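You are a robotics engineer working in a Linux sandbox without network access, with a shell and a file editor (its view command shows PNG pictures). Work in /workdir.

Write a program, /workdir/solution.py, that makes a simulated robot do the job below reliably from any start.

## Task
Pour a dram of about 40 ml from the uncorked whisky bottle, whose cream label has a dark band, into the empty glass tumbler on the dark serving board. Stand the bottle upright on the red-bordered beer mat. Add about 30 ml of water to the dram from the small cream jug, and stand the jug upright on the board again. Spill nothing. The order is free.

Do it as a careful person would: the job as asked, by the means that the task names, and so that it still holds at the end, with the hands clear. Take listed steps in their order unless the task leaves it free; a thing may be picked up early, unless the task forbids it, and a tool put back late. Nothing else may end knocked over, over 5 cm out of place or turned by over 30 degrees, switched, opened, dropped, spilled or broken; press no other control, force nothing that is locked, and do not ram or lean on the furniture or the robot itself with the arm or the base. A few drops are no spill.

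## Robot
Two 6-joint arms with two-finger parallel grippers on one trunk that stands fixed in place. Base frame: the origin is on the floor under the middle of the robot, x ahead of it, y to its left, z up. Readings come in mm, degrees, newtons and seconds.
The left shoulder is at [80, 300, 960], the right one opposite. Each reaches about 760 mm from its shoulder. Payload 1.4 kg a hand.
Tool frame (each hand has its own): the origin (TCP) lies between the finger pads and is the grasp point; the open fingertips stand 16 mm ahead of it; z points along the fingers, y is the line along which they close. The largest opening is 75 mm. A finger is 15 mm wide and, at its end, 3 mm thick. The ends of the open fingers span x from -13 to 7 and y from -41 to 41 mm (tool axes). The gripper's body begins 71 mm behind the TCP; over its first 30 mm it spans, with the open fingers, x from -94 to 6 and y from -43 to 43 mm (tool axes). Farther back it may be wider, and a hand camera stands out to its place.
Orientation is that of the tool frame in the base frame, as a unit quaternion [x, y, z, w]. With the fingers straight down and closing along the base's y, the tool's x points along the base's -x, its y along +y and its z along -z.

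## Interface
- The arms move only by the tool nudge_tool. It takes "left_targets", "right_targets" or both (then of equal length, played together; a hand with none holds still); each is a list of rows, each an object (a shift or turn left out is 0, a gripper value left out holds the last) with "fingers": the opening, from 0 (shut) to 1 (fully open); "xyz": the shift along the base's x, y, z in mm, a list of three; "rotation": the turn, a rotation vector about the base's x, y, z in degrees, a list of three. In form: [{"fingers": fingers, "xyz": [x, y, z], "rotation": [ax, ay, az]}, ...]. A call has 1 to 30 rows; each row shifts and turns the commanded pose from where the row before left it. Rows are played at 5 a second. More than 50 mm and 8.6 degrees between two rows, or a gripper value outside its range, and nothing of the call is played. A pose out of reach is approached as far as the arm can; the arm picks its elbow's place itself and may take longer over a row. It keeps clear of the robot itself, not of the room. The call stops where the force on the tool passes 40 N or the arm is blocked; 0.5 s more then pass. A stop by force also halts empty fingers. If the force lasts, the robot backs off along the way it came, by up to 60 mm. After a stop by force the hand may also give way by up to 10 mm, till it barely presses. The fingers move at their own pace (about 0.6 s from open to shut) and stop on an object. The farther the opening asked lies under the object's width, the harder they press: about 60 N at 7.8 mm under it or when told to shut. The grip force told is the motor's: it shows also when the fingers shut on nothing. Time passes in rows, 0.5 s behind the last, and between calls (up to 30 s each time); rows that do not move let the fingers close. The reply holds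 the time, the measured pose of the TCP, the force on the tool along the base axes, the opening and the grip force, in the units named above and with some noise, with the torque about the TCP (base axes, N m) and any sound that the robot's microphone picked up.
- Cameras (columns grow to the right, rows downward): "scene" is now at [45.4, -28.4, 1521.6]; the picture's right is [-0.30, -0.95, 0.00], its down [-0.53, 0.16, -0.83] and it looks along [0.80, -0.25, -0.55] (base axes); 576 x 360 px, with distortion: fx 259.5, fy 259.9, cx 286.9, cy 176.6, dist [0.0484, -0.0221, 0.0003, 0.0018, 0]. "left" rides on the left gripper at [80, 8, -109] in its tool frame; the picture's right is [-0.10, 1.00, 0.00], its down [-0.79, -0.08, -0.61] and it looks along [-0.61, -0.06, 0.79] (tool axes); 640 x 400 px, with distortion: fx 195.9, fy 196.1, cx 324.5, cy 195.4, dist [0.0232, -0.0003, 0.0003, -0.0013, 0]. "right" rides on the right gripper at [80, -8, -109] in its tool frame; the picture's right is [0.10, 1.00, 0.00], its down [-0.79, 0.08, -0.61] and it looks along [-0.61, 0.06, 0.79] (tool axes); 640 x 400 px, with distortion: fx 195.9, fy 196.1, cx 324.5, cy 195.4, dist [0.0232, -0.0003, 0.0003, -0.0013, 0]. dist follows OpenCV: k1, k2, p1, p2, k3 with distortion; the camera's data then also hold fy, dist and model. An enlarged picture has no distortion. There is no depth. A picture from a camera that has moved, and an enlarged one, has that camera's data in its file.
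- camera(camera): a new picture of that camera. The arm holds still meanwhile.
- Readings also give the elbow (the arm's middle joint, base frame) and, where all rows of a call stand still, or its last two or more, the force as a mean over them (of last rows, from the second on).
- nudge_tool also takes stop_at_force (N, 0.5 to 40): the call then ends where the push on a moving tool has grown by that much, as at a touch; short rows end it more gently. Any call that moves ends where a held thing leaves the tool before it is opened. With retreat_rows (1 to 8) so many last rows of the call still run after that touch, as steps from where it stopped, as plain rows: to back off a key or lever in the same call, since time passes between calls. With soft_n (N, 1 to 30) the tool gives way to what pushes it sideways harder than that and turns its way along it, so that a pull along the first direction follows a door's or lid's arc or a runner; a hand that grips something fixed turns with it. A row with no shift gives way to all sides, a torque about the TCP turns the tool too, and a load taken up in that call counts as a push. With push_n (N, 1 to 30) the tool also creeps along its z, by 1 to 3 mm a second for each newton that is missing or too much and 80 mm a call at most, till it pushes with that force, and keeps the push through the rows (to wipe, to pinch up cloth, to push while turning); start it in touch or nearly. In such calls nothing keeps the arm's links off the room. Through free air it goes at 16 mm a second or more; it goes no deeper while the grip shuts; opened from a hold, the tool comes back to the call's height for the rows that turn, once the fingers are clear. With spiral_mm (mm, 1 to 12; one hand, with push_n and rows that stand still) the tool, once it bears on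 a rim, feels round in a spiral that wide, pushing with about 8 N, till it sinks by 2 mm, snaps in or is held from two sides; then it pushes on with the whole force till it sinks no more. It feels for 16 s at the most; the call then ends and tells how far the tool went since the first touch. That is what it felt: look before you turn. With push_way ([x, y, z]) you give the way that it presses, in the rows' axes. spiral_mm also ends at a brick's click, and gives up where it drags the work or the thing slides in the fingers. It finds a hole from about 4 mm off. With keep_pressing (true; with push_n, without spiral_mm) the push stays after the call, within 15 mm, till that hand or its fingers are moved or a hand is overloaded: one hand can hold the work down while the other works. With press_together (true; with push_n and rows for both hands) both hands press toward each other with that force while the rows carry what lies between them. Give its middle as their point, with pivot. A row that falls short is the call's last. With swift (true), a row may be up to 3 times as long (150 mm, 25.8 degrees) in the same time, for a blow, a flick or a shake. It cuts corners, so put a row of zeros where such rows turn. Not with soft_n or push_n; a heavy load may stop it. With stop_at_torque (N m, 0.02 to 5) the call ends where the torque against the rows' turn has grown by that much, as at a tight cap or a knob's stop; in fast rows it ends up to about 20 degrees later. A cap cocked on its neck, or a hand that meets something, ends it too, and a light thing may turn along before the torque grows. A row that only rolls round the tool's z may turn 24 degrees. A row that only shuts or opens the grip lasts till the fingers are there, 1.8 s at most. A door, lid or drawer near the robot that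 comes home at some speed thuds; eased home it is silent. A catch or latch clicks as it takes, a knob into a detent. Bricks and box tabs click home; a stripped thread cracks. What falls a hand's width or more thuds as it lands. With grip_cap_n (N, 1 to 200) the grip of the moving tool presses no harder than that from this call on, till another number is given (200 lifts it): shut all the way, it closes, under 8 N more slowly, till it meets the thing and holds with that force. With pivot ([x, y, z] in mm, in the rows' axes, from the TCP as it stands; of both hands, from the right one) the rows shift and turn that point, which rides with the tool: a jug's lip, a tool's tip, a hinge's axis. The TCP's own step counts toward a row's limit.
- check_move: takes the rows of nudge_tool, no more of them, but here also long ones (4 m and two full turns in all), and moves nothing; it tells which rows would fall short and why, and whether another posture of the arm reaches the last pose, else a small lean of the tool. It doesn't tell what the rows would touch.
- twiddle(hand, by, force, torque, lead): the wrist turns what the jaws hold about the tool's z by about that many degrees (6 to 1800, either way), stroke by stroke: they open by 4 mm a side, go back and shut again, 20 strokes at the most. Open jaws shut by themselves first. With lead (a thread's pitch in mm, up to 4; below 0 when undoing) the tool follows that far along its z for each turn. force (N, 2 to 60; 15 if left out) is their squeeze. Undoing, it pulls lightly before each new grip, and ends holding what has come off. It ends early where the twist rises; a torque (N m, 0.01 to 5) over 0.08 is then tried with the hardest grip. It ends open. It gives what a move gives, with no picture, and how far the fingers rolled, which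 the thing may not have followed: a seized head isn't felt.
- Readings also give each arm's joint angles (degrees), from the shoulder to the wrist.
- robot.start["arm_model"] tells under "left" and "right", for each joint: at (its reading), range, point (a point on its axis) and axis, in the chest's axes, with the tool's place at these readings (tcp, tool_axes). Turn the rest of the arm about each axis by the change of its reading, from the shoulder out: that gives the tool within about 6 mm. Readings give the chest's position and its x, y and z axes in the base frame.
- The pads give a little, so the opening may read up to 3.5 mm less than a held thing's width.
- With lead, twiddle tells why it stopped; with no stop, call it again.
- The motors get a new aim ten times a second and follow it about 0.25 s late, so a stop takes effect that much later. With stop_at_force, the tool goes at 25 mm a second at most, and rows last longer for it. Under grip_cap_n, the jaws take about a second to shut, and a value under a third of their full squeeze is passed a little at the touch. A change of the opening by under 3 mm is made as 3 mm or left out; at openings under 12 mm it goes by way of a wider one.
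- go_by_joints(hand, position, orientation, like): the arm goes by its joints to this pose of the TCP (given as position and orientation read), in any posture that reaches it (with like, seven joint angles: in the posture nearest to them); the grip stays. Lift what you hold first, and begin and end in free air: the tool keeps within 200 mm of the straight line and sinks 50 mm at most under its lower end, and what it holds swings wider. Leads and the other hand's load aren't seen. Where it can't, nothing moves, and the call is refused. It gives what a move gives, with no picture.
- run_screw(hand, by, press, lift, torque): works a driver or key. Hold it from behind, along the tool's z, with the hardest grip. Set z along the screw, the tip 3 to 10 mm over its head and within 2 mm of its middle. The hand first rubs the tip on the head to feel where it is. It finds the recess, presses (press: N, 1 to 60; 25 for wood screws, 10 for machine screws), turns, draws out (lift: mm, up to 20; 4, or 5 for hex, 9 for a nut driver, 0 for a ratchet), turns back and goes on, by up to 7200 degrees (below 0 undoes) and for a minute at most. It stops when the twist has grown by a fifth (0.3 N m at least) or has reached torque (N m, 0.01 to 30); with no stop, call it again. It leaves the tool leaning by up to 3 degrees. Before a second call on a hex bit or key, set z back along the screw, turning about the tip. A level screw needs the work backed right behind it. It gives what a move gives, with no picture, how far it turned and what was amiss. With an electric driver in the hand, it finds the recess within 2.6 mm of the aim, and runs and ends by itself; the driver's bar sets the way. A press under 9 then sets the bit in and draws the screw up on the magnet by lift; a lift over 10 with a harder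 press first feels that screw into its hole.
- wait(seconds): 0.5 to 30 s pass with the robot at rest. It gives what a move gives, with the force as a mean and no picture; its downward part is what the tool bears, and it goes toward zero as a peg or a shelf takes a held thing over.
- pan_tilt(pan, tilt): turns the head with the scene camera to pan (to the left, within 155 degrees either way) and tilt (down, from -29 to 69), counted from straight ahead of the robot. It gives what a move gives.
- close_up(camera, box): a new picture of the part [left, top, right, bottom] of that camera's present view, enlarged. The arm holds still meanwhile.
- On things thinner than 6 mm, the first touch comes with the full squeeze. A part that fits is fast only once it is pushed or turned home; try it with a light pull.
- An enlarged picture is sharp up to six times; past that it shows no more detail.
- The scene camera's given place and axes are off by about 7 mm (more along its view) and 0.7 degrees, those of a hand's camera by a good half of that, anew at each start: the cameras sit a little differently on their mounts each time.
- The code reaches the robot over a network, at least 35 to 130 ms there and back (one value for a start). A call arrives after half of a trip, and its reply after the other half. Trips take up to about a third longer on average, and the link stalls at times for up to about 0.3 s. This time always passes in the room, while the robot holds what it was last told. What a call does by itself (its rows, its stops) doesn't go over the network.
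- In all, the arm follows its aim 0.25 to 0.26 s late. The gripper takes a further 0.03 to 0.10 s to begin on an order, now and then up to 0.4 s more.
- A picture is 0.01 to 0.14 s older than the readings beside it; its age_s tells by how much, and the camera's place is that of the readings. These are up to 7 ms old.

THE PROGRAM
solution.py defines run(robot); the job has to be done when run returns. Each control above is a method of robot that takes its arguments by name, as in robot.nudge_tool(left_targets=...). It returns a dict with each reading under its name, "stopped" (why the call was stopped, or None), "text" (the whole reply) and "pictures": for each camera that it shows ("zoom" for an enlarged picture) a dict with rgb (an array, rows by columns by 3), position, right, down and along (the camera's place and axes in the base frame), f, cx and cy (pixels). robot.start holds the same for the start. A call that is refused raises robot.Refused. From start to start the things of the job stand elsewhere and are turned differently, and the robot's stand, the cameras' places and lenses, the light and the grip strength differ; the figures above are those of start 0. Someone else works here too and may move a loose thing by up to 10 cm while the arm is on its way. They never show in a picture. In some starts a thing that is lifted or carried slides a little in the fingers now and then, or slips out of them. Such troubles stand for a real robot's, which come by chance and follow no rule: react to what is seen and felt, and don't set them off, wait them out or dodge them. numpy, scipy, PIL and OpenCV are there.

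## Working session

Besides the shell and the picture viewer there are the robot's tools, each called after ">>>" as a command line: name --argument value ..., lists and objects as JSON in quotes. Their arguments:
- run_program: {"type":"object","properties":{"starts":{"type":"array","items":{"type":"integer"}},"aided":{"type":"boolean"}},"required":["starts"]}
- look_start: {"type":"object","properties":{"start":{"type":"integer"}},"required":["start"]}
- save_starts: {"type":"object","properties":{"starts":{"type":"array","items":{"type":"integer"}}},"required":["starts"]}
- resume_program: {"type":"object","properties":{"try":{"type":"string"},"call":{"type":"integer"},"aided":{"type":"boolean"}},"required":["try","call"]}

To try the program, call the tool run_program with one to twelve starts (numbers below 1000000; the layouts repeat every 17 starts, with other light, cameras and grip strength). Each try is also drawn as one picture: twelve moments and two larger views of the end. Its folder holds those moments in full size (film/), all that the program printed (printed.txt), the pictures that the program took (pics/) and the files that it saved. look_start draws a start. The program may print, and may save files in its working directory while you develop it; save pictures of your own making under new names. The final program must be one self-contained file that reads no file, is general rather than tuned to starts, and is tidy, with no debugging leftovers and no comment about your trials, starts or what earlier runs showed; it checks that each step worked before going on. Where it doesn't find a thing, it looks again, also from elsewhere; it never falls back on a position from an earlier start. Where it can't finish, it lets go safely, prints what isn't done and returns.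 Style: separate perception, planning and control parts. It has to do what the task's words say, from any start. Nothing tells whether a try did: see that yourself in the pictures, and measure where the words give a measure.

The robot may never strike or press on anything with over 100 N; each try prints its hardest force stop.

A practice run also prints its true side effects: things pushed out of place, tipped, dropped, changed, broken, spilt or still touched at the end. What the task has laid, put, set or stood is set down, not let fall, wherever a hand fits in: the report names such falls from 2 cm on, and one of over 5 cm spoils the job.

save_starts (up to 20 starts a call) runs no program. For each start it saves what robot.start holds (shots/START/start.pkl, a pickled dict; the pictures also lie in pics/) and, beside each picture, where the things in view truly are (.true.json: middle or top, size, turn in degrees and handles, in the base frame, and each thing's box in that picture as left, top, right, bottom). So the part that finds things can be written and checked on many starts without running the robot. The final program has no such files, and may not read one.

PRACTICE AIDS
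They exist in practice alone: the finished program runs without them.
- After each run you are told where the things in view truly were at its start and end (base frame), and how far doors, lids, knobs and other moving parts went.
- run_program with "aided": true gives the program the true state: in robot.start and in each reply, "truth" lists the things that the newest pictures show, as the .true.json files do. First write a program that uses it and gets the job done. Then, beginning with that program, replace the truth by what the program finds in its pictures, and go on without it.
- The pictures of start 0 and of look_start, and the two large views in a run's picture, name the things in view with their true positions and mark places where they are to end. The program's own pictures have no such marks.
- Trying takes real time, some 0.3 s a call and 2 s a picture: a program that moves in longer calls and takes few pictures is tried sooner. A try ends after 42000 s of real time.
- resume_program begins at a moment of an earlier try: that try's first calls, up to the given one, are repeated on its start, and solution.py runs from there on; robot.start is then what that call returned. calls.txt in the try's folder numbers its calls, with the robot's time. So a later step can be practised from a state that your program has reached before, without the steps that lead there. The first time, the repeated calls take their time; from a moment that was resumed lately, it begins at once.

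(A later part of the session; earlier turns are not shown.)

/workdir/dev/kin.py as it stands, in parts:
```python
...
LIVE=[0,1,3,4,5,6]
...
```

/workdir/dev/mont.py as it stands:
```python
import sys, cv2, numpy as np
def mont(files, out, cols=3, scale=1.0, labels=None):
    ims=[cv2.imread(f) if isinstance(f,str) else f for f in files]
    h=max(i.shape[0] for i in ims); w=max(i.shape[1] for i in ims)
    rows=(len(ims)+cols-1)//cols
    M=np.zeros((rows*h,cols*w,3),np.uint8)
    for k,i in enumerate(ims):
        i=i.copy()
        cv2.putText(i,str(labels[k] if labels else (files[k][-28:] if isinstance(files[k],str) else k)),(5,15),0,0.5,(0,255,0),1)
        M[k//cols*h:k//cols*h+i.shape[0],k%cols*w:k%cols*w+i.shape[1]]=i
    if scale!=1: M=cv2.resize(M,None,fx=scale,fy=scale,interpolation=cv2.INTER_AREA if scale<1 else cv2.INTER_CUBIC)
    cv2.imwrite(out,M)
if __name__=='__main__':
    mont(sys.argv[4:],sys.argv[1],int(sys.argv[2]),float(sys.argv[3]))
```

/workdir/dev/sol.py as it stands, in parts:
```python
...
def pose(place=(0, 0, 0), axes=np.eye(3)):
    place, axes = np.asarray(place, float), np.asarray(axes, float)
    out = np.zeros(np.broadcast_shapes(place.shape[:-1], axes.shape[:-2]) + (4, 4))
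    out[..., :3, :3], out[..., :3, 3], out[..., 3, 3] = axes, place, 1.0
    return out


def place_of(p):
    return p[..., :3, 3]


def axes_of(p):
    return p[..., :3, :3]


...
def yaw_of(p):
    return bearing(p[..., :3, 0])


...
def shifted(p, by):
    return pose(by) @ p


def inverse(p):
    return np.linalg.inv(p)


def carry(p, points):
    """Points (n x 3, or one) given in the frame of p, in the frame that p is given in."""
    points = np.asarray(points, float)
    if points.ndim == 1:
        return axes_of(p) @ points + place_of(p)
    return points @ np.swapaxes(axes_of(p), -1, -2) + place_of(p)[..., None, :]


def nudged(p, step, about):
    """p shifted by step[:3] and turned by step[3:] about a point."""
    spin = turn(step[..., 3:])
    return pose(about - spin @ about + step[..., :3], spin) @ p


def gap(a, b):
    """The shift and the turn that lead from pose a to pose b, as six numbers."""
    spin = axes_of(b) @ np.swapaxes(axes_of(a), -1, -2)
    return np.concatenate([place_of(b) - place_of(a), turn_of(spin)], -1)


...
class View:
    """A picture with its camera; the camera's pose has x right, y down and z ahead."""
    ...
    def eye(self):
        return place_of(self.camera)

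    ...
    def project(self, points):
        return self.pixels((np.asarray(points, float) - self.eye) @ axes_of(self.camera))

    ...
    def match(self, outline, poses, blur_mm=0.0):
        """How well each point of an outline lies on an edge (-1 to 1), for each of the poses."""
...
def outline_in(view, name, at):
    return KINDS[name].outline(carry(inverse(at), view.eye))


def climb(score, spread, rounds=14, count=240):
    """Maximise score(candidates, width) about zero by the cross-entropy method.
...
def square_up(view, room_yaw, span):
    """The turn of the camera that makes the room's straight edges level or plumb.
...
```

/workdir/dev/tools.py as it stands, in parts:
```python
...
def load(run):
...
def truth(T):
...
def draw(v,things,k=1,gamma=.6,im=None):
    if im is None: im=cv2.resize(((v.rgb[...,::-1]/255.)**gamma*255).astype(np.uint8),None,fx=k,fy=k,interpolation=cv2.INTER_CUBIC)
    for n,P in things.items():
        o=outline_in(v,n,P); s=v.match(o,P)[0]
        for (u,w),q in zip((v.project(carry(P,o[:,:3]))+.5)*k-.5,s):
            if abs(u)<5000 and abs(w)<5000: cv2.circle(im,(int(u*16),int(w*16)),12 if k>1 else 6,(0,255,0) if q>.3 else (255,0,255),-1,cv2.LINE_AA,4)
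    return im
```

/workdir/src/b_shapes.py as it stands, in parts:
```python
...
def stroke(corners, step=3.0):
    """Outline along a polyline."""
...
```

```bash
cd /workdir/src; cat >> b_shapes.py <<'E'
def finger_outline():
    """The open fingers as the hand's own camera sees them, in the tool frame."""
    edges = (((6.5, 39.4, 9), (6.5, 46.5, -20), (6.5, 61.7, -55)),
             ((-7.7, 37.5, 7), (-21.3, 37.5, -6), (-30.4, 37.5, -22), (-37.7, 37.5, -36)),
             ((6.5, 38.7, 5), (6.5, 39.2, -60)), ((6.5, 40, -63.5), (6.5, 58, -63.5)))
    return np.vstack([stroke(np.multiply(e, (1, s, 1)), 1.5) for e in edges for s in (1, -1)])


def gripper_blocks(opening):
    """Corner points of convex pieces that cover the gripper in its own camera's view."""
    y = opening / 2
    finger = np.array([(7, y, 11), (7, y + 3, 11), (-22, y - 1, -4), (-60, y - 1, -50),
                       (7, y + 27, -56), (7, y + 27, -70), (7, y - 1, -70), (-60, y + 27, -70)])
    rail = [(x, s * 50, z) for x in (-2, -60) for s in (1, -1) for z in (-52, -88)]
    body = [(x, s * 32, z) for x in (-14, -60) for s in (1, -1) for z in (-70, -150)]
    return [finger, finger * (1, -1, 1), np.array(rail), np.array(body)]


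E
cd ../dev; cat > t10.py <<'E'
from tools import *
from kin import Chain as Ch, LIVE
def hide(v,H,opening):
    for b in gripper_blocks(opening): cv2.fillConvexPoly(v.free,cv2.convexHull(v.project(carry(H,b)).astype(np.int32)),0)
def read(l,h): return pose(l['r'][h+'_position'],Rotation.from_quat(l['r'][h+'_orientation']).as_matrix())
out=[];ims=[]
for run in sorted(glob.glob('../runs/00[4568]_*')):
    L=load(os.path.basename(run)); T=truth(L[-1]['truth'])
    if len(T)<6: continue
    for h in('left','right'):
        v=L[0]['views'][h]; M0=inverse(read(L[0],h))@v.camera; v0=View(v.rgb,M0,v.focal,v.centre,v.dist); o=finger_outline()
        st=climb(lambda st,w:v0.match(o,pose(st),2*w).mean(1)-0.004*((st/3.5)**2).sum(1),(3.5,3.5,3.5)); M=shifted(M0,-st)
        for l in L[1:]:
            if h not in l['views'] or l['n']<5: continue
            v=l['views'][h]; H=v.camera@inverse(M0); v.camera=H@M; hide(v,H,75)
            w,info=square_up(v,yaw_of(T['board']),(8.75,)*3); v.camera=nudged(v.camera,np.r_[0,0,0,w],place_of(H))
            for sp,b in(((9,9,9,.2,.2,.5),5),((2,2,2,.15,.15,.3),1)):
                O=np.vstack([np.hstack([carry(P,o[:,:3]),o[:,3:]@axes_of(P).T]) for n,P in T.items() for o in [outline_in(v,n,P)[::2]]])
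                s=climb(lambda st,w:v.match(O,nudged(np.eye(4),st,v.eye),b*w).mean(1)-.001*((st/sp)**2).sum(1),sp)
                v.camera=inverse(nudged(np.eye(4),s,v.eye))@v.camera
            e=gap(H,v.camera@inverse(M)); sc=v.match(O,np.eye(4)).mean()
            out.append((run,h,l['n'],np.array(l['r'][h+'_joint angles'])[LIVE],e,sc,Ch(L[0]['r']['arm_model'][h],np.array(L[0]['r']['chest position']))))
            if len(out)<=12 or '008' in run or 'start3' in run: print(run[8:],h,l['n'],e,'%.2f'%sc)
            if 'start2' in run: ims.append(draw(v,T)*np.maximum(v.free,.6)[...,None])
pickle.dump(out,open('H.pkl','wb')); mont([i.astype(np.uint8) for i in ims],'m1.png',2)
E
python3 t10.py
```

```text
004_start0 left 11 [ 6.69 -7.65 -5.84 -2.03  0.59 -0.82] 0.39
004_start0 left 14 [  2.63   2.99 -11.71   1.56   2.43  -1.06] 0.33
004_start0 right 12 [-2.03 -1.9  -0.56 -2.36 -1.92  1.19] 0.35
004_start0 right 16 [-0.68  1.21  3.97 -1.29 -2.92  0.79] 0.33
004_start1 left 11 [  6.9  -11.88  -9.36  -1.19   1.52   0.75] 0.41
004_start1 left 14 [  1.45   1.63 -11.29   0.31   1.85   1.07] 0.39
004_start1 right 12 [-3.5  -1.19  0.09 -1.3  -0.91 -1.81] 0.31
004_start1 right 16 [-1.93 -2.34  2.68 -0.04 -1.77 -1.57] 0.35
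004_start2 left 11 [ 1.3  -7.   -8.02 -6.89  1.7   5.5 ] 0.41
004_start2 left 14 [ -2.63  -0.15 -13.83  -5.95   3.97   2.12] 0.22
004_start2 right 12 [ 0.66 -4.5  -1.3  -0.12 -0.36 -0.09] 0.34
004_start2 right 16 [-1.57  1.33 -0.35  0.49 -0.96 -0.64] 0.37
005_start3 left 11 [ 3.63 -1.9  -8.47  3.26  2.44 -5.35] 0.31
005_start3 left 14 [  8.26   2.93 -13.6    7.55  -0.39  -0.76] 0.43
005_start3 right 12 [-5.32 -7.47  3.08 -1.05 -2.59 -1.14] 0.37
005_start3 right 16 [-4.29 -2.68  7.22  1.36 -3.33 -0.75] 0.36
006_start34 left 11 [ 6.08 -7.73 -6.55 -1.83  0.45 -0.46] 0.40
006_start34 left 14 [  3.05   4.15 -13.26   1.46   1.98  -0.98] 0.41
006_start34 right 12 [-4.42 -5.86  1.79 -3.09 -1.52  1.58] 0.31
006_start34 right 16 [-1.86 -0.91  4.2  -1.79 -2.86  1.01] 0.33
008_start5 left 13 [-0.82  2.25 -4.22 -1.12  0.77 -0.96] 0.38
008_start5 left 21 [-3.28  1.62 -1.95 -1.16  1.37 -0.03] 0.24
008_start5 left 25 [-2.14  1.56 -2.51 -1.15  1.36 -0.16] 0.23
008_start5 left 29 [-2.58  1.53 -0.97 -1.14  1.52 -0.02] 0.23
008_start5 right 10 [-0.88 -2.46  0.96 -1.48 -0.83  0.01] 0.37
008_start5 right 17 [-1.71 -1.71 -0.31 -1.62 -1.29 -0.12] 0.40
```

View /workdir/dev/m1.png

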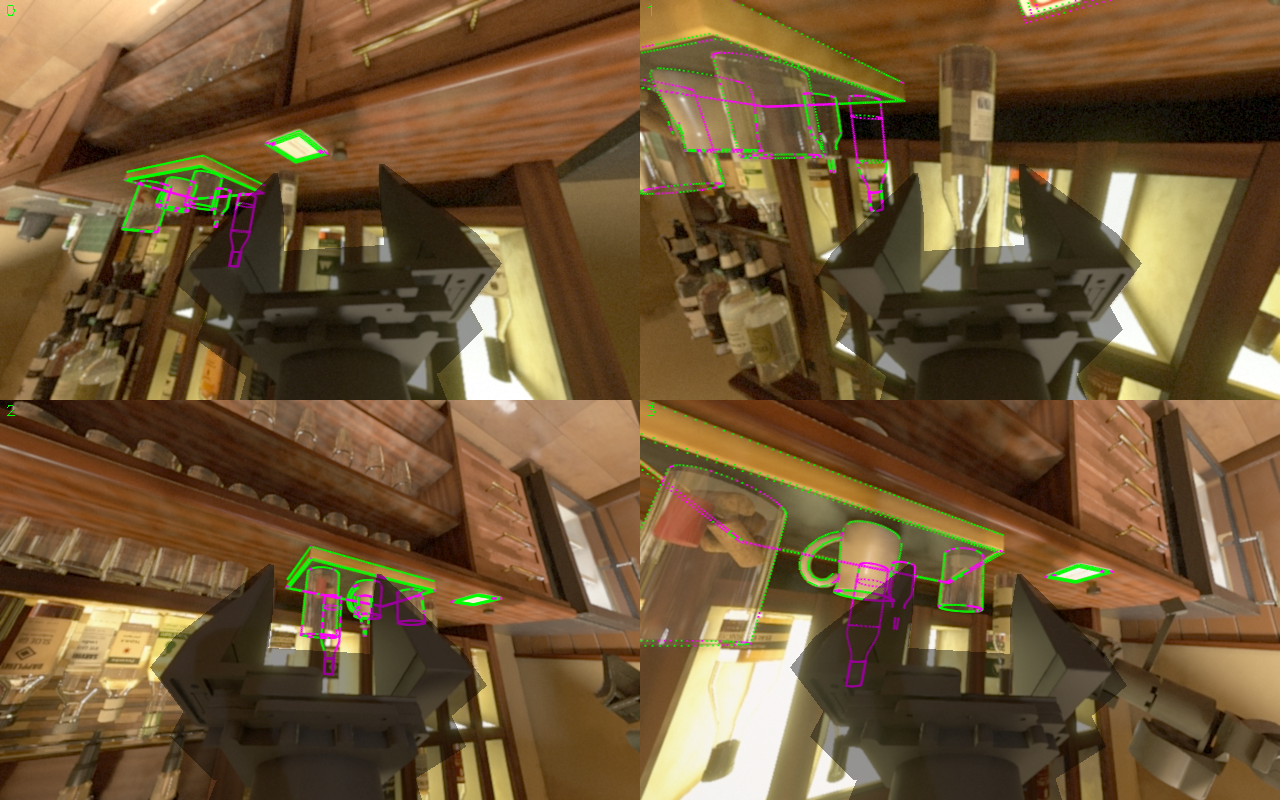

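```bash
cd /workdir; ls; ls src dev; cat src/a_head.py src/b_shapes.py
```

```text
dev
pics
runs
shots
solution.py
src
start0
dev:
D.pkl
H.pkl
base0.py
core.py
e1.py
e2.py
e3.py
e4.py
kin.py
m1.png
m2.png
mont.py
plot.py
rect.py
show.py
sol.py
t1.py
t10.py
t2.py
t3.py
t4.py
t5.py
t6.py
t7.py
t8.py
t9.py
tools.py

src:
a_head.py
b_shapes.py
c_view.py
"""Pour a dram of whisky, stand the bottle on the beer mat and add water from the jug.

Lengths are in mm, angles in degrees, volumes in ml. A pose is a 4 x 4 matrix.
The parts, in order: geometry, perception, planning, control and the job itself.
"""
from dataclasses import dataclass, field

import cv2
import numpy as np
from scipy.spatial.transform import Rotation

DRAM_ML = 40.0
WATER_ML = 30.0

COUNTER_Z = 903.0
BOARD_SIZE = (220.0, 365.0, 28.0)
BOARD_Z = COUNTER_Z + BOARD_SIZE[2]
MAT_SIZE = (94.0, 94.0, 2.0)


class Trouble(Exception):
    """A step cannot be done or did not work."""


# ======================================================================================
# Geometry
# ======================================================================================

UP = np.array([0.0, 0.0, 1.0])


def length(v):
    return np.linalg.norm(v, axis=-1)


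def unit(v):
    v = np.asarray(v, float)
    return v / np.maximum(length(v), 1e-9)[..., None]


def wrap(angle):
    return (angle + 180.0) % 360.0 - 180.0


def bearing(v):
    return np.degrees(np.arctan2(v[..., 1], v[..., 0]))


def compass(angle):
    """The level unit vector with this bearing."""
    a = np.radians(angle)
    return np.stack([np.cos(a), np.sin(a), np.zeros_like(a)], -1)


def turn(vector):
    """Rotation matrices of rotation vectors."""
    v = np.asarray(vector, float)
    return Rotation.from_rotvec(v.reshape(-1, 3), degrees=True).as_matrix().reshape(v.shape + (3,))


def turn_of(matrix):
    """Rotation vectors of rotation matrices or poses."""
    m = np.asarray(matrix)[..., :3, :3]
    return Rotation.from_matrix(m.reshape(-1, 3, 3)).as_rotvec(degrees=True).reshape(m.shape[:-1])


def pose(place=(0, 0, 0), axes=np.eye(3)):
    place, axes = np.asarray(place, float), np.asarray(axes, float)
    out = np.zeros(np.broadcast_shapes(place.shape[:-1], axes.shape[:-2]) + (4, 4))
    out[..., :3, :3], out[..., :3, 3], out[..., 3, 3] = axes, place, 1.0
    return out


def place_of(p):
    return p[..., :3, 3]


def axes_of(p):
    return p[..., :3, :3]


def standing(place, yaw=0.0):
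    return pose(place, turn(np.multiply.outer(yaw, UP)))


def yaw_of(p):
    return bearing(p[..., :3, 0])


def lean_of(p):
    return np.degrees(np.arccos(np.clip(p[..., 2, 2], -1, 1)))


def shifted(p, by):
    return pose(by) @ p


def inverse(p):
    return np.linalg.inv(p)


def carry(p, points):
    """Points (n x 3, or one) given in the frame of p, in the frame that p is given in."""
    points = np.asarray(points, float)
    if points.ndim == 1:
        return axes_of(p) @ points + place_of(p)
    return points @ np.swapaxes(axes_of(p), -1, -2) + place_of(p)[..., None, :]


def nudged(p, step, about):
    """p shifted by step[:3] and turned by step[3:] about a point."""
    spin = turn(step[..., 3:])
    return pose(about - spin @ about + step[..., :3], spin) @ p


def gap(a, b):
    """The shift and the turn that lead from pose a to pose b, as six numbers."""
    spin = axes_of(b) @ np.swapaxes(axes_of(a), -1, -2)
    return np.concatenate([place_of(b) - place_of(a), turn_of(spin)], -1)


def line(a, b, mm, degrees):
    """Poses on the straight way from a (left out) to b, no farther apart than given."""
    d = gap(a, b)
    count = int(max(1, np.ceil(length(d[:3]) / mm), np.ceil(length(d[3:]) / degrees)))
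    return nudged(a, np.arange(1, count + 1)[:, None] / count * d, place_of(a))


# ======================================================================================
# Perception: what things look like
# ======================================================================================
# An outline is an n x 6 array: points on a thing's visible edges, and the edges' directions.

def stroke(corners, step=3.0):
    """Outline along a polyline."""
    corners = np.asarray(corners, float)
    run = np.r_[0, np.cumsum(length(np.diff(corners, axis=0)))]
    at = np.arange(step / 2, run[-1], step)
    leg = np.searchsorted(run, at) - 1
    way = unit(corners[leg + 1] - corners[leg])
    return np.hstack([corners[leg] + way * (at - run[leg])[:, None], way])


def ring(radius, z, middle=0.0, half=180.0, step=3.0):
    return stroke(compass(np.linspace(middle - half, middle + half, 90)) * radius + z * UP, step)


def rectangle(half_x, half_y, z, step):
    signs = ((1, 1), (-1, 1), (-1, -1), (1, -1), (1, 1))
    return stroke([(a * half_x, b * half_y, z) for a, b in signs], step)


def flanks(profile, eye, step=3.0):
    """The two sides of a turned body with this (radius, height) profile, as seen from eye."""
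    r, _, z, dr, _, dz = stroke([(r, 0, z) for r, z in profile], step).T
    cosine = (r + dr / np.maximum(dz, 1e-3) * (eye[2] - z)) / length(eye[:2])
    seen = np.abs(cosine) < 0.95
    r, z, dr, dz = (v[seen, None] for v in (r, z, dr, dz))
    sides = []
    for sign in (1, -1):
        out = compass(bearing(eye) + sign * np.degrees(np.arccos(cosine[seen])))
        sides.append(np.hstack([out * r + z * UP, out * dr + dz * UP]))
    return np.vstack(sides)


BOTTLE = ((32.5, 3), (32.5, 163), (29, 175), (16.5, 207), (14.8, 217), (15, 224), (14.3, 274))
BOTTLE_BORE = 10.0
TUMBLER = ((32.1, 0), (34, 88))
TUMBLER_INSIDE = ((29.7, 11), (31.6, 88))
JUG = ((34, 0.5), (36, 3), (36.5, 8), (36.5, 16), (35.6, 27), (34, 42), (32, 58), (30.7, 68),
       (31.2, 76), (32.2, 86))
JUG_HANDLE = ((34, 67), (40, 76.5), (48, 80), (57, 77), (63.5, 68), (65.5, 58), (62.5, 44),
              (55, 30), (46, 20), (38, 14))
JUG_HANDLE_RADIUS = 3.7
JUG_SPOUT = 6.1
JAR = ((38.5, 0), (39, 150))
DASHER = ((21, 1), (21, 58), (11, 76), (10.5, 84))


def bottle_outline(eye):
    near = bearing(eye)
    mouth = 180 if eye[2] > 274 else 80
    return np.vstack([flanks(BOTTLE[:6], eye, 4), flanks(BOTTLE[5:], eye, 1.5),
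                      ring(14.2, 274, near, mouth, 1.5), ring(15, 224, near, 80, 1.5),
                      ring(31.5, 1, near, 80), ring(32.5, 41, step=9), ring(32.5, 146, step=9)])


def tumbler_outline(eye):
    return np.vstack([flanks(TUMBLER, eye), ring(32.6, 87, step=2),
                      ring(32, 0.5, bearing(eye), 80)])


def jug_outline(eye):
    around = np.linspace(-180, 180, 121)
    spout = JUG_SPOUT * np.exp(-(around / 20.0) ** 2)[:, None]
    parts = [flanks(JUG, eye), ring(35, 0.3, bearing(eye), 60)]
    for radius in (32.2, 28.8):
        parts.append(stroke(compass(around) * (radius + spout) + 86 * UP))
    core = stroke([(-r, 0, z) for r, z in JUG_HANDLE], 2)
    sight = unit(core[:, :3] - eye)
    back = np.linspace(5, 90, 12)[:, None, None]
    before = core[:, :3] - back * sight
    seen = ~((length(before[..., :2]) < 33) & (before[..., 2] < 86)).any(0)
    across = unit(np.cross(sight, core[:, 3:])) * JUG_HANDLE_RADIUS
    parts += [np.hstack([core[:, :3] + s * across, core[:, 3:]])[seen] for s in (1, -1)]
    return np.vstack(parts)


def jar_outline(eye):
    return np.vstack([flanks(JAR, eye, 4), ring(38, 149.5), ring(38, 0.5, bearing(eye), 80)])


def dasher_outline(eye):
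    return np.vstack([flanks(DASHER, eye, 2), flanks(((3, 102), (2.3, 124)), eye, 2),
                      ring(20.5, 0.5, bearing(eye), 80, 2)])


def board_outline(eye):
    x, y, z = BOARD_SIZE[0] / 2, BOARD_SIZE[1] / 2, BOARD_SIZE[2]
    foot = rectangle(x - 0.5, y - 0.5, 0.3, 5)
    facing = np.cross(eye - foot[:, :3], foot[:, 3:])[:, 2] > 0
    return np.vstack([rectangle(x, y, z, 5), rectangle(x - 5.5, y - 6.3, z, 5), foot[facing]])


def mat_outline(eye):
    return np.vstack([rectangle(half, half, MAT_SIZE[2], 4) for half in (47.2, 41.5, 36.8)])


@dataclass(frozen=True)
class Kind:
    outline: object
    radius: float
    height: float
    foot_z: float
    period: float = 0.0     # of its look as it is turned; 0 for round things


KINDS = {
    "board": Kind(board_outline, 213, BOARD_SIZE[2], COUNTER_Z, 180),
    "mat": Kind(mat_outline, 66, MAT_SIZE[2], COUNTER_Z, 90),
    "bottle": Kind(bottle_outline, 32.5, 274, COUNTER_Z),
    "tumbler": Kind(tumbler_outline, 34, 88, BOARD_Z),
    "jug": Kind(jug_outline, 36.5, 86, BOARD_Z, 360),
    "jar": Kind(jar_outline, 39, 150, BOARD_Z),
    "dasher": Kind(dasher_outline, 21, 124, BOARD_Z),
}


def finger_outline():
    """The open fingers as the hand's own camera sees them, in the tool frame."""
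    edges = (((6.5, 39.4, 9), (6.5, 46.5, -20), (6.5, 61.7, -55)),
             ((-7.7, 37.5, 7), (-21.3, 37.5, -6), (-30.4, 37.5, -22), (-37.7, 37.5, -36)),
             ((6.5, 38.7, 5), (6.5, 39.2, -60)), ((6.5, 40, -63.5), (6.5, 58, -63.5)))
    return np.vstack([stroke(np.multiply(e, (1, s, 1)), 1.5) for e in edges for s in (1, -1)])


def gripper_blocks(opening):
    """Corner points of convex pieces that cover the gripper in its own camera's view."""
    y = opening / 2
    finger = np.array([(7, y, 11), (7, y + 3, 11), (-22, y - 1, -4), (-60, y - 1, -50),
                       (7, y + 27, -56), (7, y + 27, -70), (7, y - 1, -70), (-60, y + 27, -70)])
    rail = [(x, s * 50, z) for x in (-2, -60) for s in (1, -1) for z in (-52, -88)]
    body = [(x, s * 32, z) for x in (-14, -60) for s in (1, -1) for z in (-70, -150)]
    return [finger, finger * (1, -1, 1), np.array(rail), np.array(body)]
```

```bash
cd /workdir; cat src/c_view.py; cat dev/tools.py; cat dev/kin.py
```

```text
# ======================================================================================
# Perception: pictures, and fitting outlines to them
# ======================================================================================

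class View:
    """A picture with its camera; the camera's pose has x right, y down and z ahead."""

    def __init__(self, rgb, camera, focal, centre, dist=None):
        self.rgb, self.camera, self.dist = np.asarray(rgb), camera, dist
        self.focal, self.centre = np.asarray(focal, float), np.asarray(centre, float)
        self.size = np.array(self.rgb.shape[1::-1])
        self.free = np.ones(self.rgb.shape[:2], np.float32)
        self._edges = {}

    @classmethod
    def of(cls, picture):
        axes = np.stack([picture[k] for k in ("right", "down", "along")], 1)
        dist = np.array(picture["dist"], float) if "dist" in picture else None
        return cls(picture["rgb"], pose(picture["position"], turn(turn_of(axes))),
                   (picture["f"], picture.get("fy", picture["f"])),
                   (picture["cx"], picture["cy"]), dist)

    @property
    def eye(self):
        return place_of(self.camera)

    def pixels(self, local):
        """Pixels of points in the camera's own frame."""
        depth = np.maximum(local[..., 2], 1.0)
        x, y = local[..., 0] / depth, local[..., 1] / depth
        if self.dist is not None:
            k1, k2, p1, p2 = self.dist[:4].tolist()
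            x, y = np.clip(x, -3, 3), np.clip(y, -3, 3)
            r2 = np.minimum(x * x + y * y, 4.0)
            gain = 1 + k1 * r2 + k2 * r2 * r2
            x, y = (x * gain + 2 * p1 * x * y + p2 * (r2 + 2 * x * x),
                    y * gain + 2 * p2 * x * y + p1 * (r2 + 2 * y * y))
        (fx, fy), (cx, cy) = self.focal.tolist(), self.centre.tolist()
        return np.stack([fx * x + cx, fy * y + cy], -1)

    def project(self, points):
        return self.pixels((np.asarray(points, float) - self.eye) @ axes_of(self.camera))

    def rays(self, pixels):
        flat = (np.asarray(pixels, float) - self.centre) / self.focal
        if self.dist is not None:
            flat = cv2.undistortPoints(flat.reshape(-1, 1, 2), np.eye(3),
                                       self.dist).reshape(flat.shape)
        ahead = np.concatenate([flat, np.ones_like(flat[..., :1])], -1)
        return unit(ahead) @ axes_of(self.camera).T

    def edges(self, blur):
        """Edge directions as doubled angles (two channels), evened out for contrast."""
        if not self._edges:
            shade = cv2.GaussianBlur(np.log(self.rgb.astype(np.float32) + 14), (0, 0), 0.8)
            gx = cv2.Scharr(shade, -1, 1, 0, scale=1 / 32)
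            gy = cv2.Scharr(shade, -1, 0, 1, scale=1 / 32)
            xx, yy, xy = (gx * gx).sum(2), (gy * gy).sum(2), (gx * gy).sum(2)
            weight = self.free / (xx + yy + 0.06 ** 2)
            self._edges[0] = np.dstack([(xx - yy) * weight, 2 * xy * weight])
        blur = round(1.5 ** round(np.log(max(blur, 0.7)) / np.log(1.5)), 2)
        if blur not in self._edges:
            self._edges[blur] = cv2.GaussianBlur(self._edges[0], (0, 0), blur)
        return self._edges[blur]

    def match(self, outline, poses, blur_mm=0.0):
        """How well each point of an outline lies on an edge (-1 to 1), for each of the poses."""
        seen = (inverse(self.camera) @ poses.reshape(-1, 4, 4)).astype(np.float32)
        points, ways = outline[:, :3].astype(np.float32), outline[:, 3:].astype(np.float32)
        edges = self.edges(blur_mm * self.focal[0] / np.median(length(carry(seen[0], points))))
        scores = []
        for part in np.array_split(seen, 1 + len(seen) // 500):
            spin = np.swapaxes(axes_of(part), 1, 2)
            local = points @ spin + place_of(part)[:, None]
            at = self.pixels(local)
            du, dv = np.moveaxis(self.pixels(local + ways @ spin) - at, -1, 0)
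            found = sample(edges, at)
            scores.append((found[..., 0] * (dv * dv - du * du) - found[..., 1] * 2 * du * dv)
                          / (du * du + dv * dv + 1e-6))
        return np.vstack(scores)


def sample(image, pixels):
    return cv2.remap(image, np.clip(pixels, -9, 9000).astype(np.float32), None, cv2.INTER_LINEAR)


def outline_in(view, name, at):
    return KINDS[name].outline(carry(inverse(at), view.eye))


def climb(score, spread, rounds=14, count=240):
    """Maximise score(candidates, width) about zero by the cross-entropy method.

    width falls from 1 towards 0 as the search narrows.
    """
    random = np.random.default_rng(1)
    spread = np.asarray(spread, float)
    middle, cover = np.zeros(len(spread)), np.eye(len(spread))
    for k in range(rounds):
        tries = random.multivariate_normal(middle, cover, count * (3 if k == 0 else 1))
        tries[0] = middle
        best = tries[np.argsort(-score(tries * spread, 0.7 ** k))[:count // 10]]
        cover = 0.25 * cover + 0.75 * (best - middle).T @ (best - middle) / len(best)
        middle = best.mean(0)
    return middle * spread


def fit(views, name, guess, spread, pull=0.002):
    """The pose near guess at which a thing fits the views best, and its score in each.

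    spread gives the expected error: three shifts, and three turns about the thing's middle.
    """
    spread = np.asarray(spread, float)
    about = carry(guess, KINDS[name].height / 2 * UP)
    found = np.zeros(6)
    for share in (1.0, 0.2):
        outlines = [outline_in(v, name, nudged(guess, found, about)) for v in views]

        def score(steps, width):
            poses = nudged(guess, found + steps, about)
            blur = 0.4 * width * share * spread[:3].max()
            fits = [v.match(o, poses, blur).mean(1) for v, o in zip(views, outlines)]
            far = (((found + steps) / np.maximum(spread, 1e-6)) ** 2).sum(1)
            return np.mean(fits, 0) - pull * far

        found = found + climb(score, spread * share, rounds=10)
    best = nudged(guess, found, about)
    return best, np.array([v.match(o, best).mean() for v, o in zip(views, outlines)])


def search(view, name, places, yaws=(0.0,), grid=5.0):
    """The best fit of a standing thing among grid places, and its score."""
    kind = KINDS[name]
    cells = np.unique(np.floor(places[:, :2] / 60), axis=0, return_inverse=True)[1].ravel()
    leads = []
    for cell in range(cells.max() + 1):
        here = places[cells == cell]
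        best = []
        for yaw in yaws:
            outline = outline_in(view, name, standing(here.mean(0), yaw))[::2]
            poses = standing(here, yaw)
            scores = view.match(outline, poses, 0.35 * grid).mean(1)
            best.append((scores.max(), poses[scores.argmax()]))
        leads.append(max(best, key=lambda lead: lead[0]))
    leads.sort(key=lambda lead: -lead[0])
    spread = (0.6 * grid, 0.6 * grid, 0, 0, 0, 0.5 * (yaws[1] - yaws[0]) if len(yaws) > 1 else 0)
    fits = [fit([view], name, lead, spread) for _, lead in leads[:4]]
    best, scores = max(fits, key=lambda f: f[1][0])
    return best, scores[0]


def grid_on(frame, x_span, y_span, z, step=5.0):
    """Places on a level grid laid out in the frame of a standing thing."""
    x, y = np.meshgrid(np.arange(*x_span, step), np.arange(*y_span, step))
    places = carry(frame, np.stack([x.ravel(), y.ravel(), 0 * x.ravel()], 1))
    places[:, 2] = z
    return places


def square_up(view, room_yaw, span):
    """The turn of the camera that makes the room's straight edges level or plumb.

    Gives the turn (a rotation vector) and its information matrix, in degrees.
    """
    grey = (np.sqrt(view.rgb.mean(2) / 255) * 255).astype(np.uint8)
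    found = cv2.createLineSegmentDetector(cv2.LSD_REFINE_STD, 0.8, 0.6, 1.2).detect(grey)[0]
    if found is None:
        return np.zeros(3), np.zeros((3, 3))
    ends = found.reshape(-1, 2, 2)
    size = length(ends[:, 0] - ends[:, 1])
    keep = (size > 15) & (sample(view.free, ends.mean(1)[None])[0] > 0.5)
    if keep.sum() < 12:
        return np.zeros(3), np.zeros((3, 3))
    rays, size = view.rays(ends[keep]), size[keep]
    normals = unit(np.cross(rays[:, 0], rays[:, 1]))
    room = turn(room_yaw * UP)
    lever = np.sqrt(1.001 - (unit(rays.sum(1)) @ room) ** 2)
    steps = [np.arange(-s, s + 0.1, 1.25) if s > 1 else [0.0] for s in span]
    tries = turn(np.stack(np.meshgrid(*steps), -1).reshape(-1, 3))
    misses = (np.abs(normals @ np.swapaxes(tries, 1, 2) @ room) / lever).min(2)
    spin = tries[(np.exp(-(misses / 0.022) ** 2) @ np.minimum(size, 100)).argmax()]
    noise, each = 0.35 / size + 0.002, np.arange(len(size))
    for _ in range(12):
        turned = normals @ spin.T
        misses = turned @ room / lever
        axis = np.abs(misses).argmin(1)
        miss = misses[each, axis]
        slope = np.radians(np.cross(turned, room.T[axis])) / lever[each, axis][:, None]
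        weighted = slope.T / (noise * (1 + (miss / (2 * noise)) ** 2)) ** 2
        spin = turn(-np.linalg.solve(weighted @ slope + 0.03 * np.eye(3), weighted @ miss)) @ spin
    return turn_of(spin), weighted @ slope


import sys,glob,pickle,os,time,types
import numpy as np, cv2
np.set_printoptions(precision=2,suppress=True,linewidth=200)
src=''.join(open(f).read() for f in sorted(glob.glob('/workdir/src/*.py')))
open('/workdir/dev/sol.py','w').write(src)
import sol
from sol import *
from mont import mont
def load(run):
    run=glob.glob('/workdir/runs/'+run)[0]
    L=pickle.load(open(run+'/log.pkl','rb'))
    files=sorted((f for f in glob.glob(run+'/pics/*.png') if '/000_' not in f),key=lambda f:int(os.path.basename(f).split('_')[0])); k=0
    for l in L:
        l['views']={}
        for c,p in l['pics'].items():
            if l['n']==0: f=f'{run}/pics/000_{c}.png'
            else:
                if k>=len(files): continue
                f=files[k]; k+=1
            l['file']=f
            l['views'][c]=l['view']=View.of(dict(p,rgb=cv2.imread(f)[...,::-1].copy()))
    return L
NAMES={'serving board':'board','beer mat':'mat','whisky bottle':'bottle','medium tumbler':'tumbler','water jug':'jug','glass jar':'jar','dasher bottle':'dasher'}
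def truth(T):
    out={}
    for k,t in T.items():
        if k not in NAMES: continue
        n=NAMES[k]; p=np.r_[t['centre'][:2],KINDS[n].foot_z]; y=t['yaw']
        if n=='board': y+=90
        if n=='jug': y+=180; p+=16*compass(y)
        out[n]=standing(p,y)
    return out
def draw(v,things,k=1,gamma=.6,im=None):
    if im is None: im=cv2.resize(((v.rgb[...,::-1]/255.)**gamma*255).astype(np.uint8),None,fx=k,fy=k,interpolation=cv2.INTER_CUBIC)
    for n,P in things.items():
        o=outline_in(v,n,P); s=v.match(o,P)[0]
        for (u,w),q in zip((v.project(carry(P,o[:,:3]))+.5)*k-.5,s):
            if abs(u)<5000 and abs(w)<5000: cv2.circle(im,(int(u*16),int(w*16)),12 if k>1 else 6,(0,255,0) if q>.3 else (255,0,255),-1,cv2.LINE_AA,4)
    return im
from core import *
LIVE=[0,1,3,4,5,6]
def cross(a,b):
    return np.stack([a[...,1]*b[...,2]-a[...,2]*b[...,1],a[...,2]*b[...,0]-a[...,0]*b[...,2],a[...,0]*b[...,1]-a[...,1]*b[...,0]],-1)
class Chain:
    def __init__(s,m,chest):
        s.at=np.array(m['at'])[LIVE]; s.rng=np.array(m['range'])[LIVE]; s.pt=np.array(m['point'])[LIVE]+chest; s.ax=unit(np.array(m['axis'])[LIVE])
        s.tcp=np.array(m['tcp'])+chest; s.R=Rot.from_matrix(np.array(m['tool_axes']).T).as_matrix()
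    def fk(s,q,full=False):
        R=np.eye(3); t=np.zeros(3); P=[];A=[]
        for i in range(6):
            P.append(R@s.pt[i]+t); A.append(R@s.ax[i])
            Q=turn(s.ax[i]*(q[i]-s.at[i])); t=t+R@(s.pt[i]-Q@s.pt[i]); R=R@Q
        return (R@s.tcp+t,R@s.R)+((np.array(P),np.array(A)) if full else ())
    def ik(s,p,R,q):
        q=np.array(q,float)
        for i in range(20):
            p0,R0,P,A=s.fk(q,True); J=np.vstack([np.radians(np.cross(A,p0-P)).T,A.T])
            e=np.r_[p-p0,turn_of(R@R0.T)]; q+=np.linalg.solve(J,e)
            if np.abs(e).max()<1e-3: break
        return q
def chains(L):
    r=L[0]['r']; return {h:Chain(r['arm_model'][h],np.array(r['chest position'])) for h in('left','right')}
```

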